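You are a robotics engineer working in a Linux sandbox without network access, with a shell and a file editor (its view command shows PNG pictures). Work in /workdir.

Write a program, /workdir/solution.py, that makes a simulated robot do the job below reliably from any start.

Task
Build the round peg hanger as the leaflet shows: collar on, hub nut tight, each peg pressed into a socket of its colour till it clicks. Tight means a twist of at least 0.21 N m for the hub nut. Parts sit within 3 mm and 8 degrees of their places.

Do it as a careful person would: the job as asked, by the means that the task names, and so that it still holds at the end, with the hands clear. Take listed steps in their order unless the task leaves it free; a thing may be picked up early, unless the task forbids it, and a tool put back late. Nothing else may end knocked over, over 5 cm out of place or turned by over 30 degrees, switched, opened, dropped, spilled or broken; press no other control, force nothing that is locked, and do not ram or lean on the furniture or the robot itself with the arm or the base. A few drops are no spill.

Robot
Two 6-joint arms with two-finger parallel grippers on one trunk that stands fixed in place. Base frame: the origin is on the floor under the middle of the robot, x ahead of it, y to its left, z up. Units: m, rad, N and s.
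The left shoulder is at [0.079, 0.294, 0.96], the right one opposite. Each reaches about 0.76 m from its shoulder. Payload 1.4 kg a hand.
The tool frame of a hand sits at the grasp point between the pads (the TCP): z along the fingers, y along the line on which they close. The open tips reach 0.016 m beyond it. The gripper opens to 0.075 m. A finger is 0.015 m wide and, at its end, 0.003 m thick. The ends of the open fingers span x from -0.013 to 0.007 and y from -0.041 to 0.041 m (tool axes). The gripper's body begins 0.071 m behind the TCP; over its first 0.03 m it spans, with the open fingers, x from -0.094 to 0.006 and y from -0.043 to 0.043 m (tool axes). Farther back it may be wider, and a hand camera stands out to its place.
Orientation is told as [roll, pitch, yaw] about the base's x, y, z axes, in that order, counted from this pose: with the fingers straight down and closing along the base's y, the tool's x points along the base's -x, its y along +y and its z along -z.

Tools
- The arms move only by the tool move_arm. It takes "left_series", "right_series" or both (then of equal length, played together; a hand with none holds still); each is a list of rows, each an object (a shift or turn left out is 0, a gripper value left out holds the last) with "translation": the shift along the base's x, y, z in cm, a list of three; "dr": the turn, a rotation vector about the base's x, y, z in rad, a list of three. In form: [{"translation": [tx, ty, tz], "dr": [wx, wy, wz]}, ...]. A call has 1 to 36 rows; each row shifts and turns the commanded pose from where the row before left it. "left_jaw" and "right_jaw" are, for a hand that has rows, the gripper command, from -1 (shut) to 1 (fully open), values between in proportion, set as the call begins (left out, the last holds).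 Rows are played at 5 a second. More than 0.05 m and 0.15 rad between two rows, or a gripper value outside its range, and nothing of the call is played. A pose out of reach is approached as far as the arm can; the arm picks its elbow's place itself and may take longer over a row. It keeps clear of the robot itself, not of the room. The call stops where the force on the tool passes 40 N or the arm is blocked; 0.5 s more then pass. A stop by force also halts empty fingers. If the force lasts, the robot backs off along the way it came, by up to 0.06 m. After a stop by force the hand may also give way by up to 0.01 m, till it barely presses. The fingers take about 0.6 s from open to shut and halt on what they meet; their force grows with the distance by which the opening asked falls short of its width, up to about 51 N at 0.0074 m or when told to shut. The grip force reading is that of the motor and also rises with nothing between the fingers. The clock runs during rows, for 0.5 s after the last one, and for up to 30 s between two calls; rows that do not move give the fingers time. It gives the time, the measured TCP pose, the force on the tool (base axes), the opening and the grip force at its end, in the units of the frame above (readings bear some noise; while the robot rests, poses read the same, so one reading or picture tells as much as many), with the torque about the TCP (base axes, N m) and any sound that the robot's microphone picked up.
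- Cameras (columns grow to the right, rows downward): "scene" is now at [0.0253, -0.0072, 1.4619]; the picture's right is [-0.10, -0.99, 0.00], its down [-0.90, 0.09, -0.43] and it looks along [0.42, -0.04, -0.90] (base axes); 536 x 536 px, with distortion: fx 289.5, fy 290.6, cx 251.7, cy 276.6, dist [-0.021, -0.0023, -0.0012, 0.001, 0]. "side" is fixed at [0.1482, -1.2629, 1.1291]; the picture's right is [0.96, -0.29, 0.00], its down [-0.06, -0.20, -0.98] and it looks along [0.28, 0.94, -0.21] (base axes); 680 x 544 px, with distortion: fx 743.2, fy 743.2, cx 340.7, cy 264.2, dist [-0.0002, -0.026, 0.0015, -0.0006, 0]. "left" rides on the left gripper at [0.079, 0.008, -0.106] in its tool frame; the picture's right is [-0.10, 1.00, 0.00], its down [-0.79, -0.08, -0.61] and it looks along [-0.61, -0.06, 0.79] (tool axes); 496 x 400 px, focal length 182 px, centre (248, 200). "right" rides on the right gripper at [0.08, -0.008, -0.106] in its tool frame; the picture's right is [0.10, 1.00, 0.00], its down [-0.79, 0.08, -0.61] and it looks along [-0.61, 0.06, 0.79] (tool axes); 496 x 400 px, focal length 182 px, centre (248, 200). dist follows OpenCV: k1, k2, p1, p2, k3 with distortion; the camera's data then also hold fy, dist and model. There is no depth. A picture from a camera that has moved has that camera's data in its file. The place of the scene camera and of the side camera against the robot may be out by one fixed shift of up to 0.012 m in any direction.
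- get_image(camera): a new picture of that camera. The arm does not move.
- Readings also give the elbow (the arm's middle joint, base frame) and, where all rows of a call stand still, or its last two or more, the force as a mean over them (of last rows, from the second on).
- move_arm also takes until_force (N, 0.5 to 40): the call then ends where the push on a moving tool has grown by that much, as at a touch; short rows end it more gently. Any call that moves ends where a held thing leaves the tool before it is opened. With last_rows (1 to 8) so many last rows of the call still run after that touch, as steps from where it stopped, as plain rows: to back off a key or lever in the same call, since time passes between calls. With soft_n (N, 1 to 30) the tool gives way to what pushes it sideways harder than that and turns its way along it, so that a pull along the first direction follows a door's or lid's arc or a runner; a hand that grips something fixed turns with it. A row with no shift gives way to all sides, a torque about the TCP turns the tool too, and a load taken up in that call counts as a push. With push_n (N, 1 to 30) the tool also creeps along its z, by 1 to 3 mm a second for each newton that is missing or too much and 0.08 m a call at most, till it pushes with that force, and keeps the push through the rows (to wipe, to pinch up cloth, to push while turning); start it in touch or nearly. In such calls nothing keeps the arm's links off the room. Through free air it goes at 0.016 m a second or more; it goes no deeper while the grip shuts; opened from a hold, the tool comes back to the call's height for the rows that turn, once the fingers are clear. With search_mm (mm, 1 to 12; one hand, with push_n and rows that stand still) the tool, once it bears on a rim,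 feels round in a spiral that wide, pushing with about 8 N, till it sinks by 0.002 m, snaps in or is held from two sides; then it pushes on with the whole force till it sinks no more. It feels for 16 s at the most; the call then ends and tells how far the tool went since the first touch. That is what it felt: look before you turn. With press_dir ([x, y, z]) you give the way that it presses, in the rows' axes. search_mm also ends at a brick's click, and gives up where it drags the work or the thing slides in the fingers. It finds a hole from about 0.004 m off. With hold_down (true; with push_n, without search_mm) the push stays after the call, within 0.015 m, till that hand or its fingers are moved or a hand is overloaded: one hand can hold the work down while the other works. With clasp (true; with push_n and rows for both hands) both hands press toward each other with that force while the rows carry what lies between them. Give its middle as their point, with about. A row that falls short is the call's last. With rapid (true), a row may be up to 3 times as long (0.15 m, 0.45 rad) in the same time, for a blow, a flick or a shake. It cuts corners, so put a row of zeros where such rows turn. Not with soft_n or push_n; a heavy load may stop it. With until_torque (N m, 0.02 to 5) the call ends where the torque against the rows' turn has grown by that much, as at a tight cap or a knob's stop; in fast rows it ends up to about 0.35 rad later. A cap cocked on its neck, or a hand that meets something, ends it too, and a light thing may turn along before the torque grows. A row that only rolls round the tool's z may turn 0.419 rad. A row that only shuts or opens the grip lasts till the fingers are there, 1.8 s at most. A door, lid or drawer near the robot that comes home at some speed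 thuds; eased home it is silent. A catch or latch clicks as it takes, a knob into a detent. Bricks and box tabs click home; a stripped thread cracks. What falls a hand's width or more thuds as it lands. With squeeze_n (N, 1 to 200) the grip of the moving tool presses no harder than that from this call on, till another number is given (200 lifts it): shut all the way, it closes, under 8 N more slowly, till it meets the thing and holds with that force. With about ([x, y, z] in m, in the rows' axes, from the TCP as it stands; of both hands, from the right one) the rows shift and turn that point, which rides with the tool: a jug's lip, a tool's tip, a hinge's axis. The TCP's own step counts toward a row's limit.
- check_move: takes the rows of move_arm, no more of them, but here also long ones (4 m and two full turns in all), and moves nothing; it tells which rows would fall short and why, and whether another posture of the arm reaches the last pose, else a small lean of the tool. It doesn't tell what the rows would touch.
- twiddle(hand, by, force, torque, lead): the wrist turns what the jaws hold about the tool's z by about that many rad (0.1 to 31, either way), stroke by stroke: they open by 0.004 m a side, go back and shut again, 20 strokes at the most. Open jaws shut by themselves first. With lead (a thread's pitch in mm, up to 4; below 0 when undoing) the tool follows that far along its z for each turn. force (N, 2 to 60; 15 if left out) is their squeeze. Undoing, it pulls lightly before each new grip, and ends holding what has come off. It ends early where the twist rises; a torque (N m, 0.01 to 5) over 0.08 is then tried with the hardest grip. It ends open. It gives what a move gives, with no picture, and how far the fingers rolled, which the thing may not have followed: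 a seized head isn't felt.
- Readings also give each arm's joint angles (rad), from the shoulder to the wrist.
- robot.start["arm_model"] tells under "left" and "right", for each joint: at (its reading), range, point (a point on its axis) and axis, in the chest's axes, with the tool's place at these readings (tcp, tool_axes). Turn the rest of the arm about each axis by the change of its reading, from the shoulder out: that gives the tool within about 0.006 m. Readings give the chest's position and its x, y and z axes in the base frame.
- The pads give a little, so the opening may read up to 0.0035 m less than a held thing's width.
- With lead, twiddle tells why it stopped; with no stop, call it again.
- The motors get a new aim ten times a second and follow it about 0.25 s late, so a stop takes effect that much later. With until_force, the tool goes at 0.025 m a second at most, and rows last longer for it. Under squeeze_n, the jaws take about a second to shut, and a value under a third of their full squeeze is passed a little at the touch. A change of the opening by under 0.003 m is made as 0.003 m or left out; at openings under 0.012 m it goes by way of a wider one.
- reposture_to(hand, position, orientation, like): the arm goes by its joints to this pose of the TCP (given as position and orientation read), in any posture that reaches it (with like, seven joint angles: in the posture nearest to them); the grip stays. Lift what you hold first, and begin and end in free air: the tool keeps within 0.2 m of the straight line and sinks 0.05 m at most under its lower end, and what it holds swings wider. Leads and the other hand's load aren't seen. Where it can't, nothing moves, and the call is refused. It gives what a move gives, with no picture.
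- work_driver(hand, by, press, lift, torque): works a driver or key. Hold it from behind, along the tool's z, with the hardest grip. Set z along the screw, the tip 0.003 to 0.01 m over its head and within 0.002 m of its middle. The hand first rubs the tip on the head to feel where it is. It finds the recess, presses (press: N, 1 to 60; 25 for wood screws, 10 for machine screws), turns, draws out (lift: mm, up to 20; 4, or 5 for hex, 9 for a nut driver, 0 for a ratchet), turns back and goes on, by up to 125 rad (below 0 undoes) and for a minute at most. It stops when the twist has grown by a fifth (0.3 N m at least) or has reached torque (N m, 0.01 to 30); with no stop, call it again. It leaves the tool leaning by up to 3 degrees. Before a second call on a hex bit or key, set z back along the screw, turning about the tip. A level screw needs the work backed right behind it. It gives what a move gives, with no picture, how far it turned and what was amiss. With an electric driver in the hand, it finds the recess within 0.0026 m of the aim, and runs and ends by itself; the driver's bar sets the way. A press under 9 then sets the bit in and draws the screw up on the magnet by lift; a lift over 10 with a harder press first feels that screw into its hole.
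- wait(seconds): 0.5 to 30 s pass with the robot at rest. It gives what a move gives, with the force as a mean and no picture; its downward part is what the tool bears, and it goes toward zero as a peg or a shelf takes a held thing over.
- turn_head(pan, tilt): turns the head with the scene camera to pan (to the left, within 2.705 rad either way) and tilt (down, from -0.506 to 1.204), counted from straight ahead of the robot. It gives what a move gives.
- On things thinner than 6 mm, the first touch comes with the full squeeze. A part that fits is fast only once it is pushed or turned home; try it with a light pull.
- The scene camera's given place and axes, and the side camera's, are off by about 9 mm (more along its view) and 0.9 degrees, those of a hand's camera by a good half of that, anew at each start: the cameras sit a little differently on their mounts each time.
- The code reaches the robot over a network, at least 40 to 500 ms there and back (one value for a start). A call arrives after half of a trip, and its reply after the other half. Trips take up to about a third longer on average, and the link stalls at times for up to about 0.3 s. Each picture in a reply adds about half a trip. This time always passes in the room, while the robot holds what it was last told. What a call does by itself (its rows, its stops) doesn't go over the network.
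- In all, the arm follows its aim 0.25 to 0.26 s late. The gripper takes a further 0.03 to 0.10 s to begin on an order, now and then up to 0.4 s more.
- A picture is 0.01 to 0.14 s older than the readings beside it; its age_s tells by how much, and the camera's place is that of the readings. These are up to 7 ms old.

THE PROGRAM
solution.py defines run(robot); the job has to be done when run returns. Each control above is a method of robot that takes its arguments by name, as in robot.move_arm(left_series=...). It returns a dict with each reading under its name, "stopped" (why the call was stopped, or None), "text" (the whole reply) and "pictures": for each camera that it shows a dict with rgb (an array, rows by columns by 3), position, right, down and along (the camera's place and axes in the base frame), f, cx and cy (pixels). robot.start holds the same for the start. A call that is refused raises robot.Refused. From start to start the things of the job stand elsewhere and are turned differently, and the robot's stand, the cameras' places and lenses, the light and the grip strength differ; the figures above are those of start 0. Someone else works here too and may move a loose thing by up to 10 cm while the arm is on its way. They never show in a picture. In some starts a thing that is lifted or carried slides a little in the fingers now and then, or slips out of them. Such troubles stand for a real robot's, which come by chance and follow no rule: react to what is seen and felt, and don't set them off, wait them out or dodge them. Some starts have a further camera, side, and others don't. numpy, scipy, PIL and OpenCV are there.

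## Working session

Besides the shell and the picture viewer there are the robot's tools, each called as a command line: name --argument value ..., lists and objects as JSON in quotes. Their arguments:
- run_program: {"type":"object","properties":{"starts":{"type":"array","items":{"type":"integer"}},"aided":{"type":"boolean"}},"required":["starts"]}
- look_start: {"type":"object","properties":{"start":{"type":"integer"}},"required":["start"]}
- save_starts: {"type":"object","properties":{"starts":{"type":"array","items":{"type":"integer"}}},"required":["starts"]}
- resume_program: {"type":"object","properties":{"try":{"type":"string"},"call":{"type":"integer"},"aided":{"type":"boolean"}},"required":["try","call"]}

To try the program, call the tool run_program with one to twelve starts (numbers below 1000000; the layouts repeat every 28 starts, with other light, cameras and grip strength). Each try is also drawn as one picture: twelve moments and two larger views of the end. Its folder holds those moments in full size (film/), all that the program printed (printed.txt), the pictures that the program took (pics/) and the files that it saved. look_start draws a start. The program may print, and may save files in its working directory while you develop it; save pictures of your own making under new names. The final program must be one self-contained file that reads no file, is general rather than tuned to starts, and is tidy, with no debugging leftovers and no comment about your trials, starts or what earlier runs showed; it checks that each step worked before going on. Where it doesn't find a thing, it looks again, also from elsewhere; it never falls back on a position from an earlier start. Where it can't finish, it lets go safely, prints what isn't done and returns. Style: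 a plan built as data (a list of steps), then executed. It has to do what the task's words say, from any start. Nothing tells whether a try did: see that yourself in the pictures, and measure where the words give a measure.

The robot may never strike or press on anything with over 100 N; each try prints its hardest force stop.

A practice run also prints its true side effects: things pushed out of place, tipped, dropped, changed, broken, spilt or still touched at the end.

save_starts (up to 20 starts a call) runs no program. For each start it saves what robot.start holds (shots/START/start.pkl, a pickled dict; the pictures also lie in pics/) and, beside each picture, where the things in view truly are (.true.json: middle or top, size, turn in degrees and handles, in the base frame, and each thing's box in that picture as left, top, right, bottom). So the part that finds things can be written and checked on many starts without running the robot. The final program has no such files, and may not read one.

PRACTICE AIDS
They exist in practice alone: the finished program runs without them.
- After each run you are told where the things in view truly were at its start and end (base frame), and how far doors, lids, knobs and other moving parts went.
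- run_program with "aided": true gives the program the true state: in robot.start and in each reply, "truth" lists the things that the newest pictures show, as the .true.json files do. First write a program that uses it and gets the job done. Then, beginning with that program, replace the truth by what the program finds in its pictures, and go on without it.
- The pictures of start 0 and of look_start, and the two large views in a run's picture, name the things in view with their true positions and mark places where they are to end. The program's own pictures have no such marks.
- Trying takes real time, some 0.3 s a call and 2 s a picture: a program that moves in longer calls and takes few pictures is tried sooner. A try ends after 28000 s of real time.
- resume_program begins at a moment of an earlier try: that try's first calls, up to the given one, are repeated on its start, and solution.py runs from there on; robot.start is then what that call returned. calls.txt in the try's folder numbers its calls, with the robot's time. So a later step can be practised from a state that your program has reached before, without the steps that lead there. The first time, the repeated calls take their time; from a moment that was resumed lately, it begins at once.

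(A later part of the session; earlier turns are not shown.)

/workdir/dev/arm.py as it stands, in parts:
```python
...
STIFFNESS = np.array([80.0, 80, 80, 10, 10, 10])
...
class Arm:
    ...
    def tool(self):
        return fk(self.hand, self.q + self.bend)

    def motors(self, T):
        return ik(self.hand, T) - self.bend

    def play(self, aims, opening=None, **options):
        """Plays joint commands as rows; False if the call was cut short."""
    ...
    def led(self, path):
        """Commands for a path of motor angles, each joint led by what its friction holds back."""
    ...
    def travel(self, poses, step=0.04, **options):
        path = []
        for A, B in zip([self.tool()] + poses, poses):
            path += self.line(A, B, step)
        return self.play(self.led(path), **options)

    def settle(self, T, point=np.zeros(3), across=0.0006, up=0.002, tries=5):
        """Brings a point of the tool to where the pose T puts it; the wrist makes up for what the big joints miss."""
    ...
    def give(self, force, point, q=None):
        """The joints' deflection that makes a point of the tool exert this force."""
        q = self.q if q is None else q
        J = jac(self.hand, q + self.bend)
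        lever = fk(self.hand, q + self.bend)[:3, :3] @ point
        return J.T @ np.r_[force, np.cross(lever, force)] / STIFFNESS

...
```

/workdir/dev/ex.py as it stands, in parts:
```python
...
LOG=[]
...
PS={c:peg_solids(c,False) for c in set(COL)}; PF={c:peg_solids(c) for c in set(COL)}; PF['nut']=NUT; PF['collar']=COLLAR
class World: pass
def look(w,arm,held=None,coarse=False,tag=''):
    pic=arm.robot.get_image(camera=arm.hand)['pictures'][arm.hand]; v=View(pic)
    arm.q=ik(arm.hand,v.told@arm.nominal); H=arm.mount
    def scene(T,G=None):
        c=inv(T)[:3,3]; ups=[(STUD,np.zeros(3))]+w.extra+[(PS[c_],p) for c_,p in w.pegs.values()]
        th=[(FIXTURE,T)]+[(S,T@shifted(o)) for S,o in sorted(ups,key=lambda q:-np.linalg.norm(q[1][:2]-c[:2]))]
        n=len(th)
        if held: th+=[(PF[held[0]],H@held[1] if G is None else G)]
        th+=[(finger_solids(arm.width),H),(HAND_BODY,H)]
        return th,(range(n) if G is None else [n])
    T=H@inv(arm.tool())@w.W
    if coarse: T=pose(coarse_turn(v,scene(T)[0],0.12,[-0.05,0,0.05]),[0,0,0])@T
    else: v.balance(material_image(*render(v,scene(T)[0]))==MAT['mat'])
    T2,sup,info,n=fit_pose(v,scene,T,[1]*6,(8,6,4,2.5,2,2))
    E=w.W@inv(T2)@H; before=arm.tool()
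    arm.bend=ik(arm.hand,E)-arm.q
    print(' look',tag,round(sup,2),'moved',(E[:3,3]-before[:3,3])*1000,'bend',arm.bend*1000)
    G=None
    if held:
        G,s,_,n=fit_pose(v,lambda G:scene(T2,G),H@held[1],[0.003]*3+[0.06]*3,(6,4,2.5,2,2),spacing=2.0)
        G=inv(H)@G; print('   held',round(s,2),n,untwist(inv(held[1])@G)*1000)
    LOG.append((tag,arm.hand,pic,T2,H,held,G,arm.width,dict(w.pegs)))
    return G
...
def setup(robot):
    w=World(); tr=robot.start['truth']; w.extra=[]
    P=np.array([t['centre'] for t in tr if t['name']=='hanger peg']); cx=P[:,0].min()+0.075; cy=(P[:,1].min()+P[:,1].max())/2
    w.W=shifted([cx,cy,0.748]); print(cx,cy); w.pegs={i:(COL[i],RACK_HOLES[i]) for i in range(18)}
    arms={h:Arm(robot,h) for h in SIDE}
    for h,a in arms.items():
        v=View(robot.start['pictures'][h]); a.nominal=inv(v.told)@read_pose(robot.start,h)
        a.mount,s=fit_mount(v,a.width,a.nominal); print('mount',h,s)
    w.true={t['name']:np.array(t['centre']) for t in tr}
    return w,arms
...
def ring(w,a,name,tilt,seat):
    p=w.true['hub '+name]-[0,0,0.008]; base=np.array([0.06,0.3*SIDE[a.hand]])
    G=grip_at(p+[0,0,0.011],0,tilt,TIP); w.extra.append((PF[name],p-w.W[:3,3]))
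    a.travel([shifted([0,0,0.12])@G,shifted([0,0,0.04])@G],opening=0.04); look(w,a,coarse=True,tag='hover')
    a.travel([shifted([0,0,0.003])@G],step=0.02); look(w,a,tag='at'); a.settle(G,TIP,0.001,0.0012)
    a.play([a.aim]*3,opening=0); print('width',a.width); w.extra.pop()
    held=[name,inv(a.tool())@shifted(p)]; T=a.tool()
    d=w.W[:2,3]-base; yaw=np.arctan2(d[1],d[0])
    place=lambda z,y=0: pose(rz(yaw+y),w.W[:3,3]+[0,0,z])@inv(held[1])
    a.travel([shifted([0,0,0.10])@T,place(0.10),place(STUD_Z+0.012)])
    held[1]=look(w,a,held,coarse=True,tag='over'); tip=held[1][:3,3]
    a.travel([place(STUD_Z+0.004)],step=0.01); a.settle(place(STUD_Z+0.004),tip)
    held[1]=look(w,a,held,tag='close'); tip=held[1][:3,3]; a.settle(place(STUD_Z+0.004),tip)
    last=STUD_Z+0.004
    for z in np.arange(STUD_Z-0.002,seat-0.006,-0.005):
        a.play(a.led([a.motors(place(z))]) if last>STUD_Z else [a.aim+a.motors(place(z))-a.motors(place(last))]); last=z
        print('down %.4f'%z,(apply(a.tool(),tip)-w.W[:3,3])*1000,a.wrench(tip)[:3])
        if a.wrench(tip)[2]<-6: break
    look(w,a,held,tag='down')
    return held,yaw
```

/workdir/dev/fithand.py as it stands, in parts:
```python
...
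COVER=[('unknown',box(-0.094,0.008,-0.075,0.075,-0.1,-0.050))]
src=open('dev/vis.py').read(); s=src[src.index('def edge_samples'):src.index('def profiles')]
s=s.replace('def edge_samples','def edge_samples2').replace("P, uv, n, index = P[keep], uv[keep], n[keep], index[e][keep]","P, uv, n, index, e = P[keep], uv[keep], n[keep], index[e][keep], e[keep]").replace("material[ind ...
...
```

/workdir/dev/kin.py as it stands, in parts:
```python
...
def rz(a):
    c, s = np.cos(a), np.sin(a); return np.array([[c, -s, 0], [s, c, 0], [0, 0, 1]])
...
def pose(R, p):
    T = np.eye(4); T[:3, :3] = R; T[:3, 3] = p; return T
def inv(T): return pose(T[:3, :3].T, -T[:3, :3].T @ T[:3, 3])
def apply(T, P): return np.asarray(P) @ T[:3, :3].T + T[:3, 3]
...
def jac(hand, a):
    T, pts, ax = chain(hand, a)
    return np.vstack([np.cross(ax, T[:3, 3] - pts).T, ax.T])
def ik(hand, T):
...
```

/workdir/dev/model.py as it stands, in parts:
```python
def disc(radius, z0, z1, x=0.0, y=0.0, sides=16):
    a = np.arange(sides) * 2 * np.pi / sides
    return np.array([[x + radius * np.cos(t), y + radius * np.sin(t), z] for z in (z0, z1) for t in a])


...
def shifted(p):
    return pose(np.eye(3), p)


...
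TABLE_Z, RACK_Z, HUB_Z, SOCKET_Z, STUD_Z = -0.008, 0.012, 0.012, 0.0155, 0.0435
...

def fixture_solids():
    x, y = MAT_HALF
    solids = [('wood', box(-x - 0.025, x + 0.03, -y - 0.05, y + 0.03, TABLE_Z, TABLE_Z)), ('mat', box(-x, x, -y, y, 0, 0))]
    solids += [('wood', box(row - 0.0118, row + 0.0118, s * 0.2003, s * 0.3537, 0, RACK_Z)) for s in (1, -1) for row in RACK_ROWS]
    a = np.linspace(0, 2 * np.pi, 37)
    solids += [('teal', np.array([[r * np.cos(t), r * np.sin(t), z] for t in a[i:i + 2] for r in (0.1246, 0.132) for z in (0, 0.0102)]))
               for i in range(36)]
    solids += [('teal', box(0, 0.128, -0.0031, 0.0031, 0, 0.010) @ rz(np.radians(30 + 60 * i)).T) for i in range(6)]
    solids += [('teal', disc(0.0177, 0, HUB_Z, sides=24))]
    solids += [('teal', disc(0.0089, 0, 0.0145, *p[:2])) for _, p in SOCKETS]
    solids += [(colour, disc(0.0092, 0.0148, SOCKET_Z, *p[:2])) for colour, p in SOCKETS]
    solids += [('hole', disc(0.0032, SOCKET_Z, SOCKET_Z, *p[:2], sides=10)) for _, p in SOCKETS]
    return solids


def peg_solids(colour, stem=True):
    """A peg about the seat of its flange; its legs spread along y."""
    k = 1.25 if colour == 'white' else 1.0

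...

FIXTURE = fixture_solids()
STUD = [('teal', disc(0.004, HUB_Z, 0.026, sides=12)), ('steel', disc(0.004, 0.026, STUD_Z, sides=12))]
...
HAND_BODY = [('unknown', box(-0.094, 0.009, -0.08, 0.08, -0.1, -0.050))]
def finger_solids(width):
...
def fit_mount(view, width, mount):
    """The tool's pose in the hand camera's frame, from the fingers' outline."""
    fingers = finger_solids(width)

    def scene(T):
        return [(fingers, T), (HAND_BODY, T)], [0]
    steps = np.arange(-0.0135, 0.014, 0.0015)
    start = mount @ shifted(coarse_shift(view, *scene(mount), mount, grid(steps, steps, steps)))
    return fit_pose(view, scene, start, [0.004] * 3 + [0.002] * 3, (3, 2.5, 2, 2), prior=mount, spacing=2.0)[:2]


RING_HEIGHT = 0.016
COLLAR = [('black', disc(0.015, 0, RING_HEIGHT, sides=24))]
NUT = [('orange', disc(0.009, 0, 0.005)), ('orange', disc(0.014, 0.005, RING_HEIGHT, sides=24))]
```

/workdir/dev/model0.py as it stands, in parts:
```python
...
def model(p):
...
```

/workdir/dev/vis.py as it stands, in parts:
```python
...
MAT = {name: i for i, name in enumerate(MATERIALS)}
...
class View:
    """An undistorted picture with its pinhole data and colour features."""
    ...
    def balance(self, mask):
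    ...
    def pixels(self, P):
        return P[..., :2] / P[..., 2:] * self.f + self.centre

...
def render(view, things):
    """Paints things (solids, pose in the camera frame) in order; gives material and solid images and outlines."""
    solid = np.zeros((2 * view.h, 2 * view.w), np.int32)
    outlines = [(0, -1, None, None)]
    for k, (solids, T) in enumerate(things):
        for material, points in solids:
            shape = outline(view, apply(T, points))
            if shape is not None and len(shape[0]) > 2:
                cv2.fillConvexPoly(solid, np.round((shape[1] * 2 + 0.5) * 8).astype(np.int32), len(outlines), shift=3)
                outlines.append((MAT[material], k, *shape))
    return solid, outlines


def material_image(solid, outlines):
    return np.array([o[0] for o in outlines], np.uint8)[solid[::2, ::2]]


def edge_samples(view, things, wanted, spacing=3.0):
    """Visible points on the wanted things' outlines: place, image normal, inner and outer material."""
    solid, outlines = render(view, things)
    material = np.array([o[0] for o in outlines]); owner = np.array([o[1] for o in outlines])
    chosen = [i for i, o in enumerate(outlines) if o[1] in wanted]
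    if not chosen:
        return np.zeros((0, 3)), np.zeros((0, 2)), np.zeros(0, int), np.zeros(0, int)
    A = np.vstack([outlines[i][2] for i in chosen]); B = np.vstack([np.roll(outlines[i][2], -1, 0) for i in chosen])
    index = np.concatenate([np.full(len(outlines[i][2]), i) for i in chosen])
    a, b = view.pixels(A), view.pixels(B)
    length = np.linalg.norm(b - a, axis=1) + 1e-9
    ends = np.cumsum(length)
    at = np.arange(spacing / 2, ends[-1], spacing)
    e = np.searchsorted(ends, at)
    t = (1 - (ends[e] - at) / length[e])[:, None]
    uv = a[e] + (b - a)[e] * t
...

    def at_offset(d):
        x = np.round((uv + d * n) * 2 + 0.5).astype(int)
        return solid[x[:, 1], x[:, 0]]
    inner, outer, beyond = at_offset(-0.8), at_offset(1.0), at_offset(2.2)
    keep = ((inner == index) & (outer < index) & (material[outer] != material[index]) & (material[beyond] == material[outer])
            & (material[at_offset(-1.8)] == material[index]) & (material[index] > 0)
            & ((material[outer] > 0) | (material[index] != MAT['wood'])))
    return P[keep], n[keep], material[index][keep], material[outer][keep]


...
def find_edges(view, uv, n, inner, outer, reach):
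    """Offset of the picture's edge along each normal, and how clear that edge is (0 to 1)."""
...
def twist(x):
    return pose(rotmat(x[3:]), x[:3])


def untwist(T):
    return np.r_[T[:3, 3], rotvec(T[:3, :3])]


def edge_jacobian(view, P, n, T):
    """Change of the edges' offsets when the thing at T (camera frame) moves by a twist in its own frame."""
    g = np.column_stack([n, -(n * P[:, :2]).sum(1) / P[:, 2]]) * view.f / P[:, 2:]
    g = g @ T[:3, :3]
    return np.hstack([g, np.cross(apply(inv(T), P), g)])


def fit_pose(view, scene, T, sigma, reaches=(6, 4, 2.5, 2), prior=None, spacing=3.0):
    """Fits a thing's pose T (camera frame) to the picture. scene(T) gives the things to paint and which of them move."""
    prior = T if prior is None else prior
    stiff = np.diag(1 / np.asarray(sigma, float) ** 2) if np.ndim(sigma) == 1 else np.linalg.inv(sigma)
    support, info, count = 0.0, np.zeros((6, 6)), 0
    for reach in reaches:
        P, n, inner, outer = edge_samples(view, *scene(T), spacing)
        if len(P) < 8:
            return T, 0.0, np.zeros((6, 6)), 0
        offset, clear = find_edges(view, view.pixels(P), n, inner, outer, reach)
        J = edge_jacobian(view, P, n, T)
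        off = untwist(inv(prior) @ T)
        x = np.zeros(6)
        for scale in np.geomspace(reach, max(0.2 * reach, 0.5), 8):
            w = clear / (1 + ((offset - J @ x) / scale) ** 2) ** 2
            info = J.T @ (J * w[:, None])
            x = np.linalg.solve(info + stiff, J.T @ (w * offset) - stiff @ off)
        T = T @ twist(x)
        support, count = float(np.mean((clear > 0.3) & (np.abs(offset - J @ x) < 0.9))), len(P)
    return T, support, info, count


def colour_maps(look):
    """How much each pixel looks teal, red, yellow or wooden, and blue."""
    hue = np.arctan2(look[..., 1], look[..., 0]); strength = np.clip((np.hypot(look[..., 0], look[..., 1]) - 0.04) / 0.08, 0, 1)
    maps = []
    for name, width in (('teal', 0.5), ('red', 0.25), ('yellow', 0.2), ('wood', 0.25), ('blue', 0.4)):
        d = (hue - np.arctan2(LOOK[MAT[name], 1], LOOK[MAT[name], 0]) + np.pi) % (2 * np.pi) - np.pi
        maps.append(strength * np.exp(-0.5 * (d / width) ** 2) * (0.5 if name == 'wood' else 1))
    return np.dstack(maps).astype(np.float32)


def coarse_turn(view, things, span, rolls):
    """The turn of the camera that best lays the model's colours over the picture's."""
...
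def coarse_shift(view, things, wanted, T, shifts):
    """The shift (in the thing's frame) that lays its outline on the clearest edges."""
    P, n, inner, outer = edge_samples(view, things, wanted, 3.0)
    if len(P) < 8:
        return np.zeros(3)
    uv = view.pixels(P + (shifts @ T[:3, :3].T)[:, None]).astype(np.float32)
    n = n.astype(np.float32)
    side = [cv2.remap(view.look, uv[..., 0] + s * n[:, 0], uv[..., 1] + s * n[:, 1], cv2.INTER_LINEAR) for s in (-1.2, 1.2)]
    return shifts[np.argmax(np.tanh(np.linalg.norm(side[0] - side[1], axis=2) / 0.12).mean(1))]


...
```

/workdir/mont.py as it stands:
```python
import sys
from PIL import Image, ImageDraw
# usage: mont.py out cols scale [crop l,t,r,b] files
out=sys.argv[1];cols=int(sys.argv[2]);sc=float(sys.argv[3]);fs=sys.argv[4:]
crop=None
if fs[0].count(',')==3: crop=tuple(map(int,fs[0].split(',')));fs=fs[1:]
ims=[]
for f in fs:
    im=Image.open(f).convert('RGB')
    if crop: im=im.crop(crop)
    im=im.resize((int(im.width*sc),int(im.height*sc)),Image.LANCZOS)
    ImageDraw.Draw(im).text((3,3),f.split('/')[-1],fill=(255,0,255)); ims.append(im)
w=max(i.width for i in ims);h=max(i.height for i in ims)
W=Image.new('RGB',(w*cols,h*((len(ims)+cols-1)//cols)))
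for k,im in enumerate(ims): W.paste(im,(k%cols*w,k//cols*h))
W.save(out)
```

View /workdir/v/a.png

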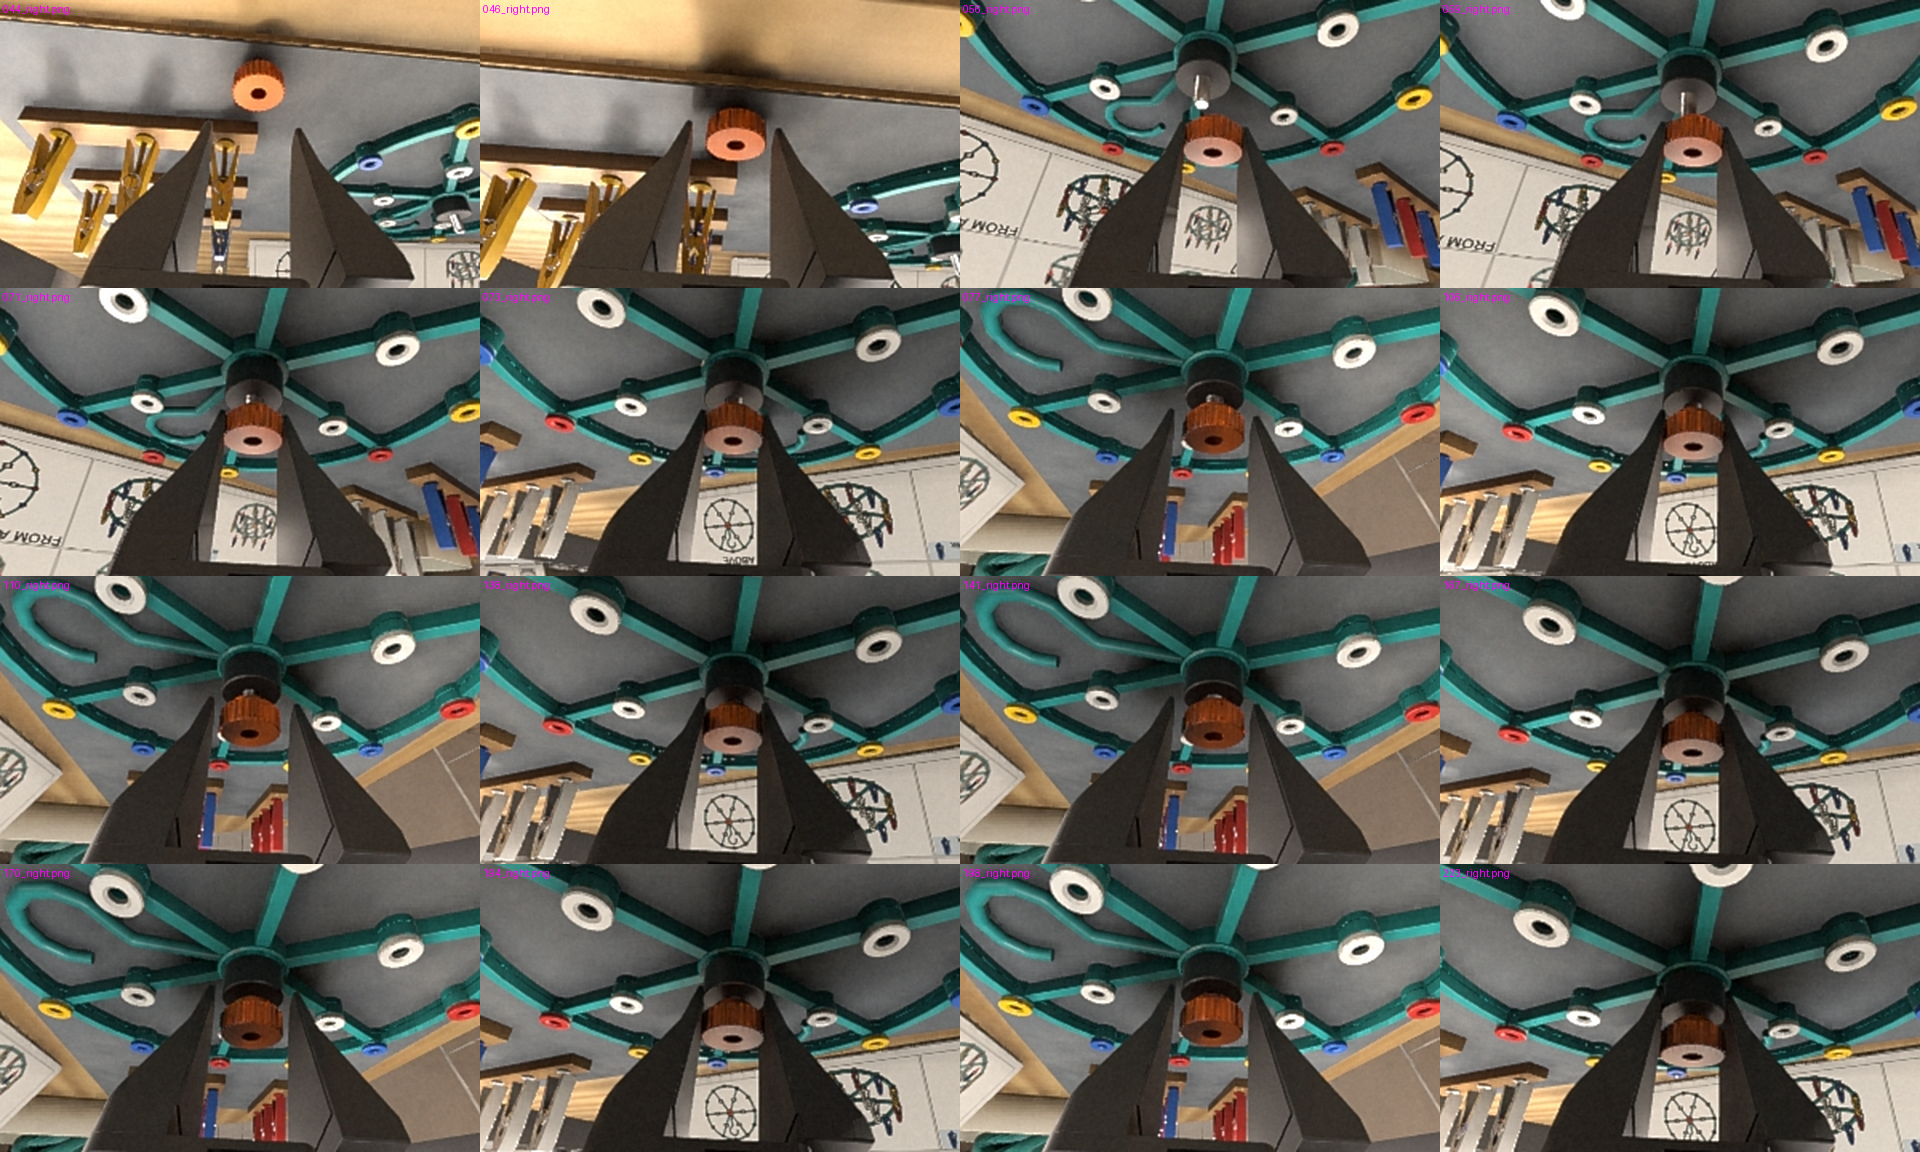

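```bash
cd /workdir
ls runs/010_start11/film; python3 mont.py v/a.png 3 1.2 $(ls runs/010_start11/pics/*_right.png | tail -6)
```

```text
00_0s.png
01_25s.png
02_50s.png
03_71s.png
04_94s.png
05_121s.png
06_166s.png
07_211s.png
08_262s.png
09_330s.png
10_411s.png
11_498s.png
```

View /workdir/v/a.png

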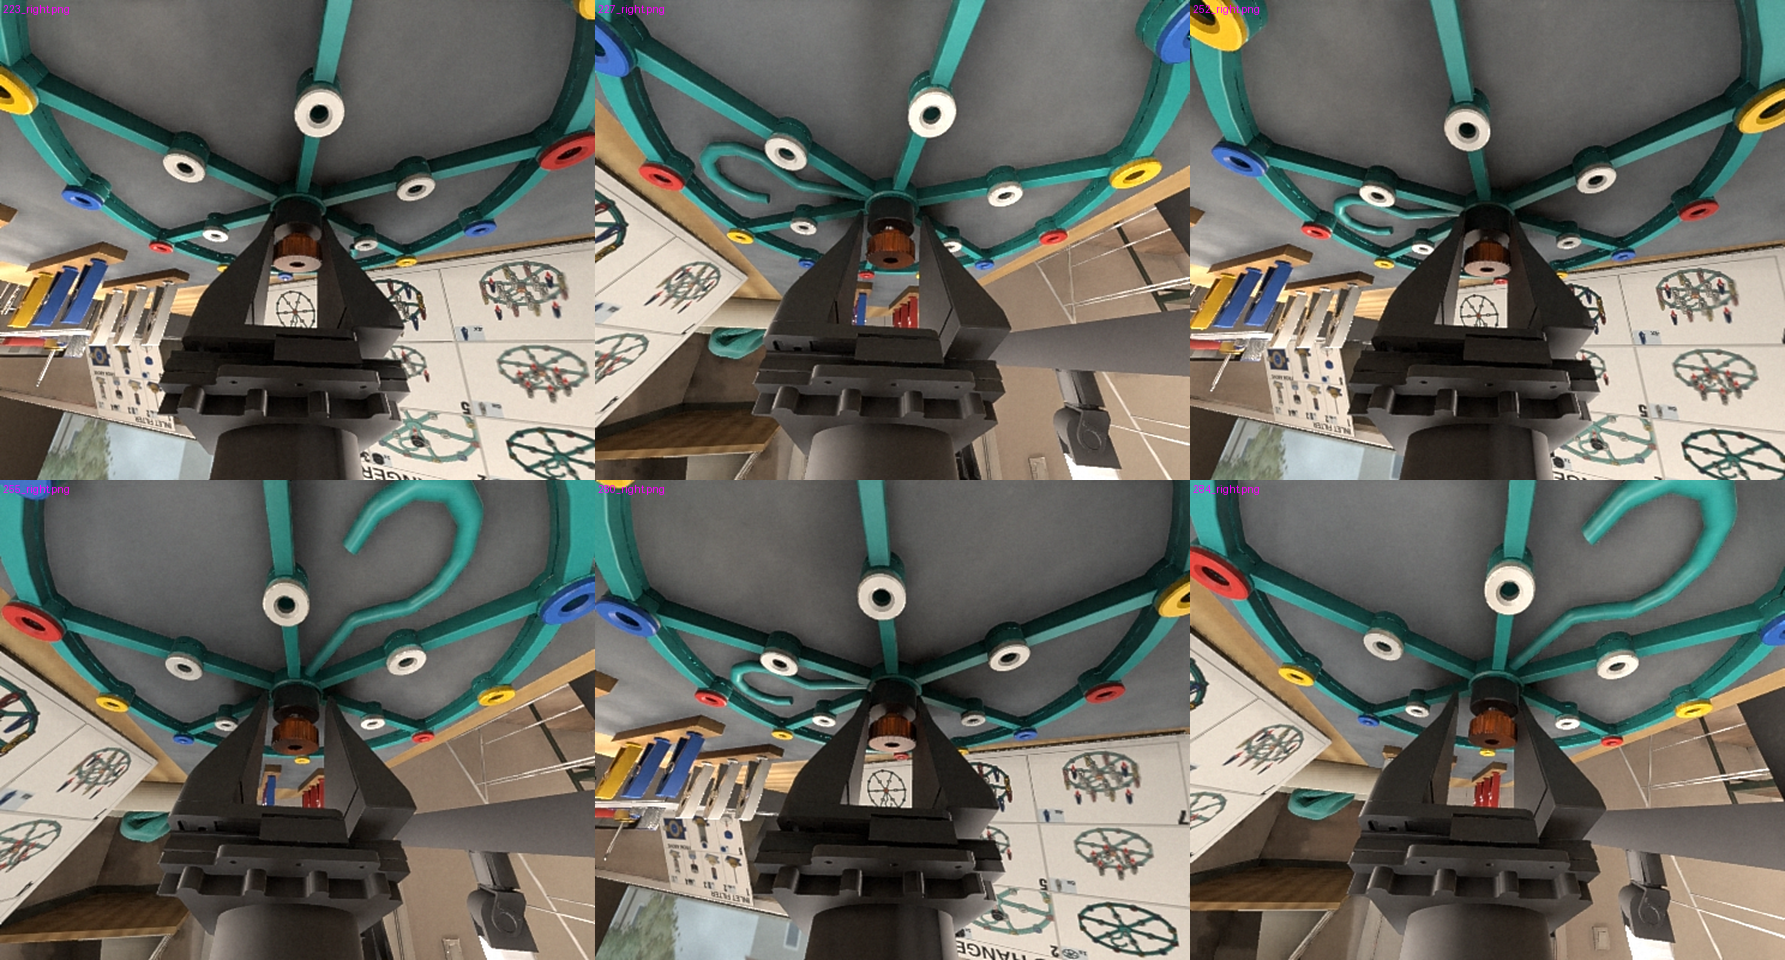

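View /workdir/runs/010_start11/film.png

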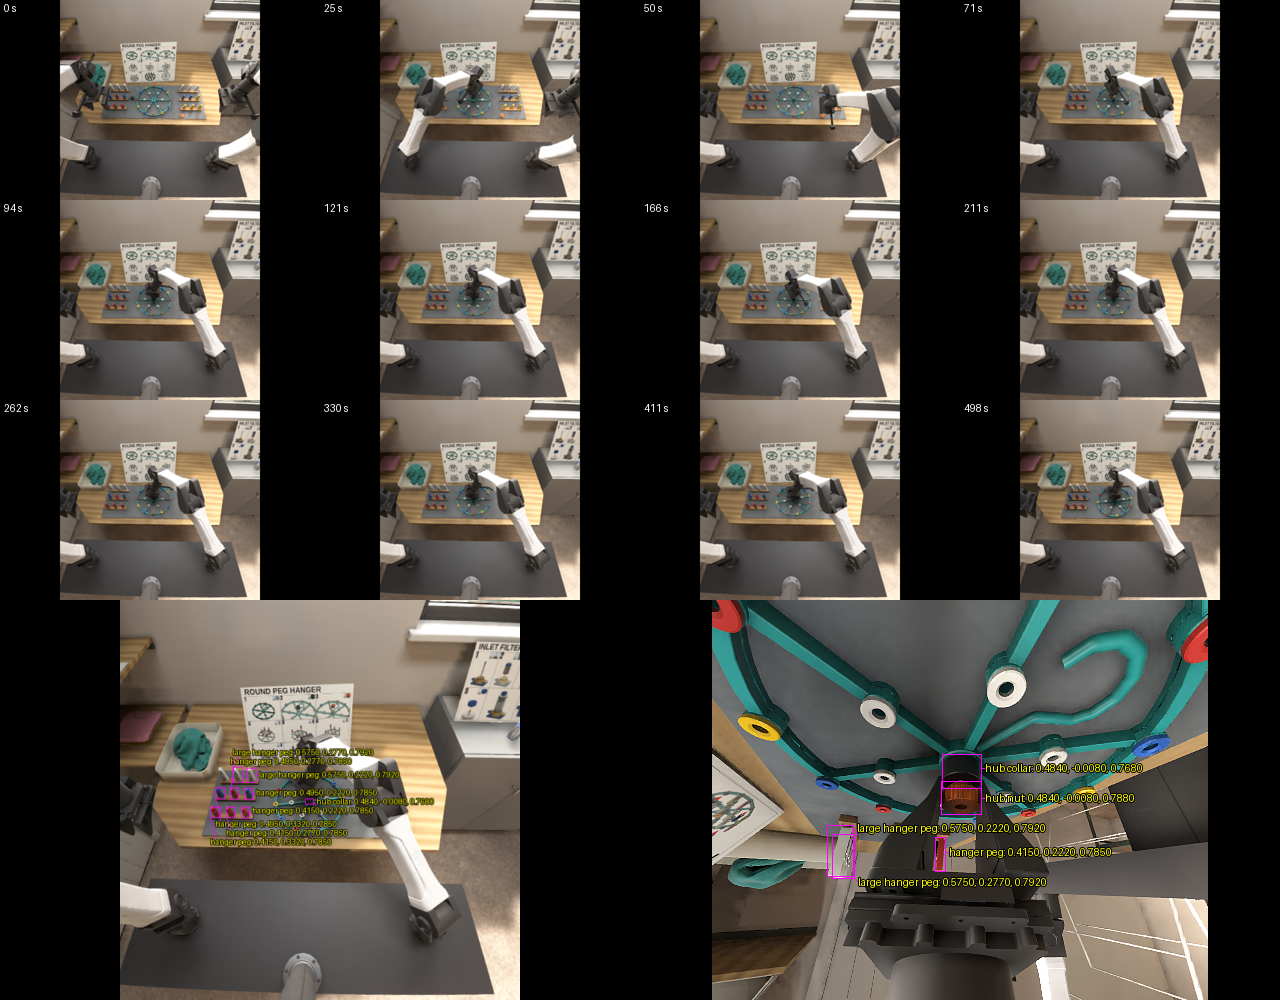

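```bash
cd /workdir; awk 'NR>1{printf "%s:%.1f%s ", $1,$2-p,substr($4,1,1)}{p=$2}' runs/010_start11/calls.txt | cut -c 500-2600; ls -l --time-style=full-iso runs/010_start11 | head; ls -l --time-style=full-iso runs/010_start11/pics | awk '{print $7,$9}' | grep png | sed -n '1p;5p;12p;20p;30p'
```

```text
1.4m 66:1.1m 67:2.7m 68:2.7m 69:2.7m 70:1.3m 71:4.5m 72:1.1m 73:1.1m 74:2.7m 75:2.7m 76:2.8m 77:1.3m 78:4.4m 79:1.1m 80:1.1m 81:1.1m 82:2.7m 83:2.8m 84:2.7m 85:0.6g 86:1.7m 87:4.3m 88:0.4g 89:1.3m 90:1.2m 91:1.1m 92:2.7m 93:2.7m 94:2.8m 95:1.3m 96:4.3m 97:1.1m 98:1.1m 99:1.1m 100:2.7m 101:3.0m 102:2.8m 103:1.3m 104:4.5m 105:1.2m 106:1.1m 107:1.1m 108:2.9m 109:2.7m 110:2.7m 111:0.4g 112:1.7m 113:4.4m 114:0.4g 115:1.4m 116:1.2m 117:1.1m 118:2.7m 119:2.9m 120:2.7m 121:1.3m 122:4.4m 123:1.1m 124:1.1m 125:2.5m 126:2.9m 127:2.7m 128:1.3m 129:4.4m 130:1.1m 131:1.1m 132:1.1m 133:2.6m 134:2.7m 135:2.7m 136:0.4g 137:1.6m 138:4.3m 139:0.4g 140:1.4m 141:1.1m 142:1.1m 143:2.5m 144:2.8m 145:2.9m 146:1.3m 147:4.3m 148:1.1m 149:1.3m 150:1.3m 151:2.7m 152:2.9m 153:2.7m 154:1.3m 155:4.4m 156:1.0m 157:2.5m 158:2.8m 159:2.7m 160:0.4g 161:1.7m 162:4.3m 163:0.4g 164:1.4m 165:1.1m 166:1.3m 167:2.5m 168:2.8m 169:2.8m 170:1.3m 171:4.3m 172:1.1m 173:1.1m 174:1.1m 175:2.5m 176:2.8m 177:2.7m 178:1.3m 179:4.3m 180:1.1m 181:1.1m 182:1.1m 183:6.7m 184:2.8m 185:2.9m 186:0.3g 187:1.7m 188:4.3m 189:0.4g 190:1.4m 191:1.1m 192:1.1m 193:2.1m 194:2.2m 195:4.2m 196:1.3m 197:4.3m 198:1.1m 199:1.1m 200:1.1m 201:2.1m 202:2.7m 203:2.7m 204:1.9m 205:4.3m 206:1.2m 207:1.1m 208:1.1m 209:2.3m 210:2.9m 211:2.7m 212:0.3g 213:1.7m 214:4.5m 215:0.4g 216:1.4m 217:1.1m 218:1.1m 219:2.3m 220:3.1m 221:2.7m 222:1.3m 223:4.3m 224:1.1m 225:1.3m 226:1.2m 227:2.7m 228:2.9m 229:2.7m 230:1.3m 231:4.3m 232:1.2m 233:1.1m 234:1.1m 235:2.3m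 236:2.9m 237:2.7m 238:0.4g 239:1.6m 240:4.6m 241:0.3g 242:1.6m 243:1.1m 244:1.2m 245:2.3m 246:2.7m 247:2.9m 248:1.3m 249:4.5m 250:1.1m 251:1.2m 252:1.1m 253:2.1m 254:2.7m 255:2.7m 256:1.3m 257:4.5m 258:1.1m 259:1.1m 260:1.1m 261:2.1m 
total 16312
-rw-r--r-- 1 agent agent     5323 1970-01-01 00:00:00.000000000 +0000 calls.txt
drwxr-xr-x 2 agent agent     4096 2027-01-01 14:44:54.233056775 +0000 film
-rw-r--r-- 1 agent agent  1146303 1970-01-01 00:00:00.000000000 +0000 film.png
-rw-r--r-- 1 agent agent 15495247 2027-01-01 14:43:53.061054195 +0000 log.pkl
drwxr-xr-x 2 agent agent     4096 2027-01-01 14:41:45.550664505 +0000 pics
-rw-r--r-- 1 agent agent     5331 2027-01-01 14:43:15.887874910 +0000 printed.txt
-rw-r--r-- 1 agent agent    28776 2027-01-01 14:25:12.839596654 +0000 solution.py
00:00:00.000000000 000_left.png
00:00:00.000000000 003_left.png
00:00:00.000000000 056_right.png
00:00:00.000000000 141_right.png
00:00:00.000000000 284_right.png
```

```bash
cd /workdir && python3 - <<'E'
s=open('dev/vis.py').read()
s=s.replace('''    for k, (solids, T) in enumerate(things):
''','''    for k, (solids, T, *_) in enumerate(things):
''')
s=s.replace('''        return np.zeros((0, 3)), np.zeros((0, 2)), np.zeros(0, int), np.zeros(0, int)
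''','''        return np.zeros((0, 3)), np.zeros((0, 2)), np.zeros(0, int), np.zeros(0, int), np.zeros(0, int)
''')
s=s.replace("    return P[keep], n[keep], material[index][keep], material[outer][keep]\n","    return P[keep], n[keep], material[index][keep], material[outer][keep], owner[index][keep]\n")
a=s.index('def fit_pose('); b=s.index('def colour_maps')
s=s[:a]+'''def fit_poses(view, scene, poses, sigmas, reaches=(6, 4, 2.5, 2), priors=None, spacing=3.0):
    """Fits several poses to the picture at once; gives them and, for each, the share and number of its edges that are there.

    scene(poses) gives the things to paint (solids, pose in the camera frame, the poses that move it) and each pose's frame.
    """
    priors = poses if priors is None else priors
    stiff = np.diag(1 / np.concatenate(sigmas) ** 2)
    support, count = np.zeros(len(poses)), np.zeros(len(poses), int)
    for reach in reaches:
        things, frames = scene(poses)
        P, n, inner, outer, owner = edge_samples(view, things, [k for k, thing in enumerate(things) if thing[2]], spacing)
        if len(P) < 8:
            return poses, 0 * support, 0 * count
        offset, clear = find_edges(view, view.pixels(P), n, inner, outer, reach)
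        moved = np.array([[b in thing[2] for b in range(len(poses))] for thing in things])[owner]
        J = np.hstack([edge_jacobian(view, P, n, T) * moved[:, b, None] for b, T in enumerate(frames)])
        off = np.concatenate([untwist(inv(prior) @ T) for prior, T in zip(priors, poses)])
        x = np.zeros(len(off))
        for scale in np.geomspace(reach, max(0.2 * reach, 0.5), 8):
            w = clear / (1 + ((offset - J @ x) / scale) ** 2) ** 2
            x = np.linalg.solve(J.T @ (J * w[:, None]) + stiff, J.T @ (w * offset) - stiff @ off)
        poses = [T @ twist(step) for T, step in zip(poses, x.reshape(-1, 6))]
        block = np.array([max(thing[2], default=0) for thing in things])[owner]
        count = np.bincount(block, minlength=len(poses))
        support = np.bincount(block, (clear > 0.3) & (np.abs(offset - J @ x) < 0.9), len(poses)) / np.maximum(count, 1)
    return poses, support, count


'''+s[b:]
s=s.replace("    P, n, inner, outer = edge_samples(view, things, wanted, 3.0)","    P, n = edge_samples(view, things, wanted, 3.0)[:2]")
open('dev/vis.py','w').write(s)
s=open('dev/model.py').read()
s=s.replace('''    def scene(T):
        return [(fingers, T), (HAND_BODY, T)], [0]
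''','''    def scene(poses):
        return [(fingers, poses[0], [0]), (HAND_BODY, poses[0], [])], poses
''').replace("coarse_shift(view, *scene(mount), mount,","coarse_shift(view, scene([mount])[0], [0], mount,").replace("    return fit_pose(view, scene, start, [0.004] * 3 + [0.002] * 3, (3, 2.5, 2, 2), prior=mount, spacing=2.0)[:2]","    poses, support, _ = fit_poses(view, scene, [start], [[0.004] * 3 + [0.002] * 3], (3, 2.5, 2, 2), [mount], 2.0)\n    return poses[0], support[0]")
s=s.replace('''def fixture_solids():
    x, y''','''def bench_solids():
    x, y''').replace('''    a = np.linspace(0, 2 * np.pi, 37)
    solids += [('teal', np.array''','''    return solids


def wheel_solids():
    a = np.linspace(0, 2 * np.pi, 37)
    solids = [('teal', np.array''').replace("FIXTURE = fixture_solids()","BENCH, WHEEL = bench_solids(), wheel_solids()")
s=s.replace("COLLAR = [('black', disc(0.015, 0, RING_HEIGHT, sides=24))]","COLLAR = [('black', disc(0.015, 0, RING_HEIGHT, sides=24)), ('hole', disc(0.0045, RING_HEIGHT, RING_HEIGHT, sides=12))]")
s=s.replace("('orange', disc(0.014, 0.005, RING_HEIGHT, sides=24))]","('orange', disc(0.014, 0.005, RING_HEIGHT, sides=24)),\n       ('hole', disc(0.004, RING_HEIGHT, RING_HEIGHT, sides=12))]")
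open('dev/model.py','w').write(s)
s=open('dev/ex.py').read()
a=s.index('def look('); b=s.index('PAD=np')
s=s[:a]+'''PLANAR=lambda a,b:[a,a,1e-6,1e-6,1e-6,b]
def look(w,arm,held=None,coarse=False,tag='',nut=None):
    pic=arm.robot.get_image(camera=arm.hand)['pictures'][arm.hand]; v=View(pic)
    arm.q=ik(arm.hand,v.told@arm.nominal); H=arm.mount
    def scene(ps):
        T=ps[0]; Tw=T@ps[1]; c=inv(T)[:3,3]; fr=[T,Tw]
        ups=[(STUD,Tw,[0,1])]+[(S,(Tw if not o[:2].any() else T)@shifted(o),[0,1] if not o[:2].any() else [0]) for S,o in w.extra]+[(PS[c_],T@shifted(p),[0]) for c_,p in w.pegs.values()]
        if nut is not None: fr.append(Tw@ps[2]); ups.append((NUT,fr[2],[0,1,2]))
        th=[(BENCH,T,[0]),(WHEEL,Tw,[0,1])]+sorted(ups,key=lambda q:-round(np.linalg.norm((inv(T)@q[1])[:2,3]-c[:2]),4))
        if held: fr.append(H@ps[2]); th+=[(PF[held[0]],fr[2],[2])]
        return th+[(finger_solids(arm.width),H,[]),(HAND_BODY,H,[])],fr
    ps=[H@inv(arm.tool())@w.W,w.wheel]+([held[1]] if held else [])+([shifted([0,0,nut])] if nut is not None else [])
    sg=[[1]*6,PLANAR(0.001,0.01)]+([[0.003]*3+[0.04]*3] if held else [])+([[1e-6,1e-6,0.002,1e-6,1e-6,1e-6]] if nut is not None else [])
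    if coarse: ps[0]=pose(coarse_turn(v,scene(ps)[0],0.12,[-0.05,0,0.05]),[0,0,0])@ps[0]
    else: v.balance(material_image(*render(v,scene(ps)[0]))==MAT['mat'])
    ps,sup,n=fit_poses(v,scene,ps,sg,(8,6,4,2.5,2,2),spacing=2.5)
    E=w.W@inv(ps[0])@H; before=arm.tool()
    arm.bend=ik(arm.hand,E)-arm.q; w.wheel=ps[1]
    print(' look',tag,(sup*100).round(),'moved',(E[:3,3]-before[:3,3])*1000,'wheel',untwist(w.wheel)[[0,1,5]]*1000, '' if nut is None else 'nut %.1f'%(ps[2][2,3]*1000))
    LOG.append((tag,arm.hand,pic,ps,H,held and held[0],arm.width,dict(w.pegs)))
    return ps[-1]
'''+s[b:]
s=s.replace("w.extra=[]","w.extra=[]; w.wheel=np.eye(4)")
s=s.replace("pose(rz(yaw+y),w.W[:3,3]+[0,0,z])","pose(rz(yaw+y),(w.W@w.wheel)[:3,3]+[0,0,z])")
s=s.replace("for z in np.arange(STUD_Z-0.002,seat-0.006,-0.005):","for z in np.arange(STUD_Z-0.004,seat-0.012,-0.010):")
open('dev/ex.py','w').write(s)
E
cat > dev/e8.py <<'E'
import time
def run(robot):
    w,arms=setup(robot); t0=time.time()
    try:
        arms['right'].travel([tool([0.27,-0.47,0.97])])
        a=arms['left']; held,_=ring(w,a,'collar',np.radians(22),HUB_Z)
        a.play([a.aim]*3,opening=0.045); a.travel([shifted([0,0,0.10])@a.tool(),tool([0.25,0.42,0.97])]); w.extra.append((COLLAR,np.array([0,0,HUB_Z])))
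        a=arms['right']; held,yaw=ring(w,a,'nut',np.radians(15),HUB_Z+0.016)
        S=1.35; z=0.035; tip=held[1][:3,3]
        at=lambda y: pose(rz(yaw+y),(w.W@w.wheel)[:3,3]+[0,0,z])@inv(held[1])
        def tz():
            J=jac('right',a.q+a.bend); t=STIFFNESS*(a.aim-a.q); return t[4]*J[5,4]+t[5]*J[5,5]
        def turn(y0,y1,F,step,wait,**k):
            ys=np.linspace(y0,y1,int(abs(y1-y0)/step)+2)[1:]; path=[a.motors(at(y)) for y in ys]
            return a.play([a.aim]*wait+[q+a.give(np.array([0,0,-F]),tip,q) for q in a.led(path)],**k)
        def angle():
            R=(a.tool()@held[1])[:3,:3]; return np.arctan2(R[1,0],R[0,0])-yaw
        y=0
        for n in range(20):
            ok=turn(y,-S,5,0.135,3 if n else 0,opening=0,until_torque=0.15)
            print('stroke',n,(apply(a.tool(),tip)-w.W[:3,3])*1000,'angle %.2f tz %.2f'%(angle(),tz()),a.reply['right_ft_torque'][2],a.width,a.reply['t'],round(time.time()-t0))
            y=angle()
            a.play([a.q]*2,opening=0.042)
            turn(y,S if ok else 0.5,0,0.135,0); y=S
            z=look(w,a,tag='back',nut=z)[2,3]
            if not ok and z<0.0295: break
            a.settle(at(S),tip,0.0015,0.0015,2)
        a.settle(at(0.5),tip,0.001,0.001,3); a.play([a.aim]*4,opening=0); y=0.5
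        for F,count in ((3,8),(15,30)):
          for i in range(count):
            y-=0.03; q=a.motors(at(y)); a.play([q+a.give(np.array([0,0,-F]),tip,q)])
            print('F',F,'cmd %.2f angle %.3f tz %.2f'%(y,angle(),tz()),a.reply['right_ft_torque'][2],a.reply['right_wrist_force'])
            if i%8==7: look(w,a,held,tag='tight')
            if 'heard' in a.reply: break
        a.play([a.q]*2); a.play([a.q]*2,opening=0.042); a.travel([shifted([0,0,0.10])@a.tool()])
    finally:
        pickle.dump(LOG,open('log.pkl','wb'))
E
cat dev/kin.py dev/vis.py dev/model.py dev/arm.py dev/ex.py dev/e8.py > solution.py; python3 -c "import solution"
```

```text
(no output)
```

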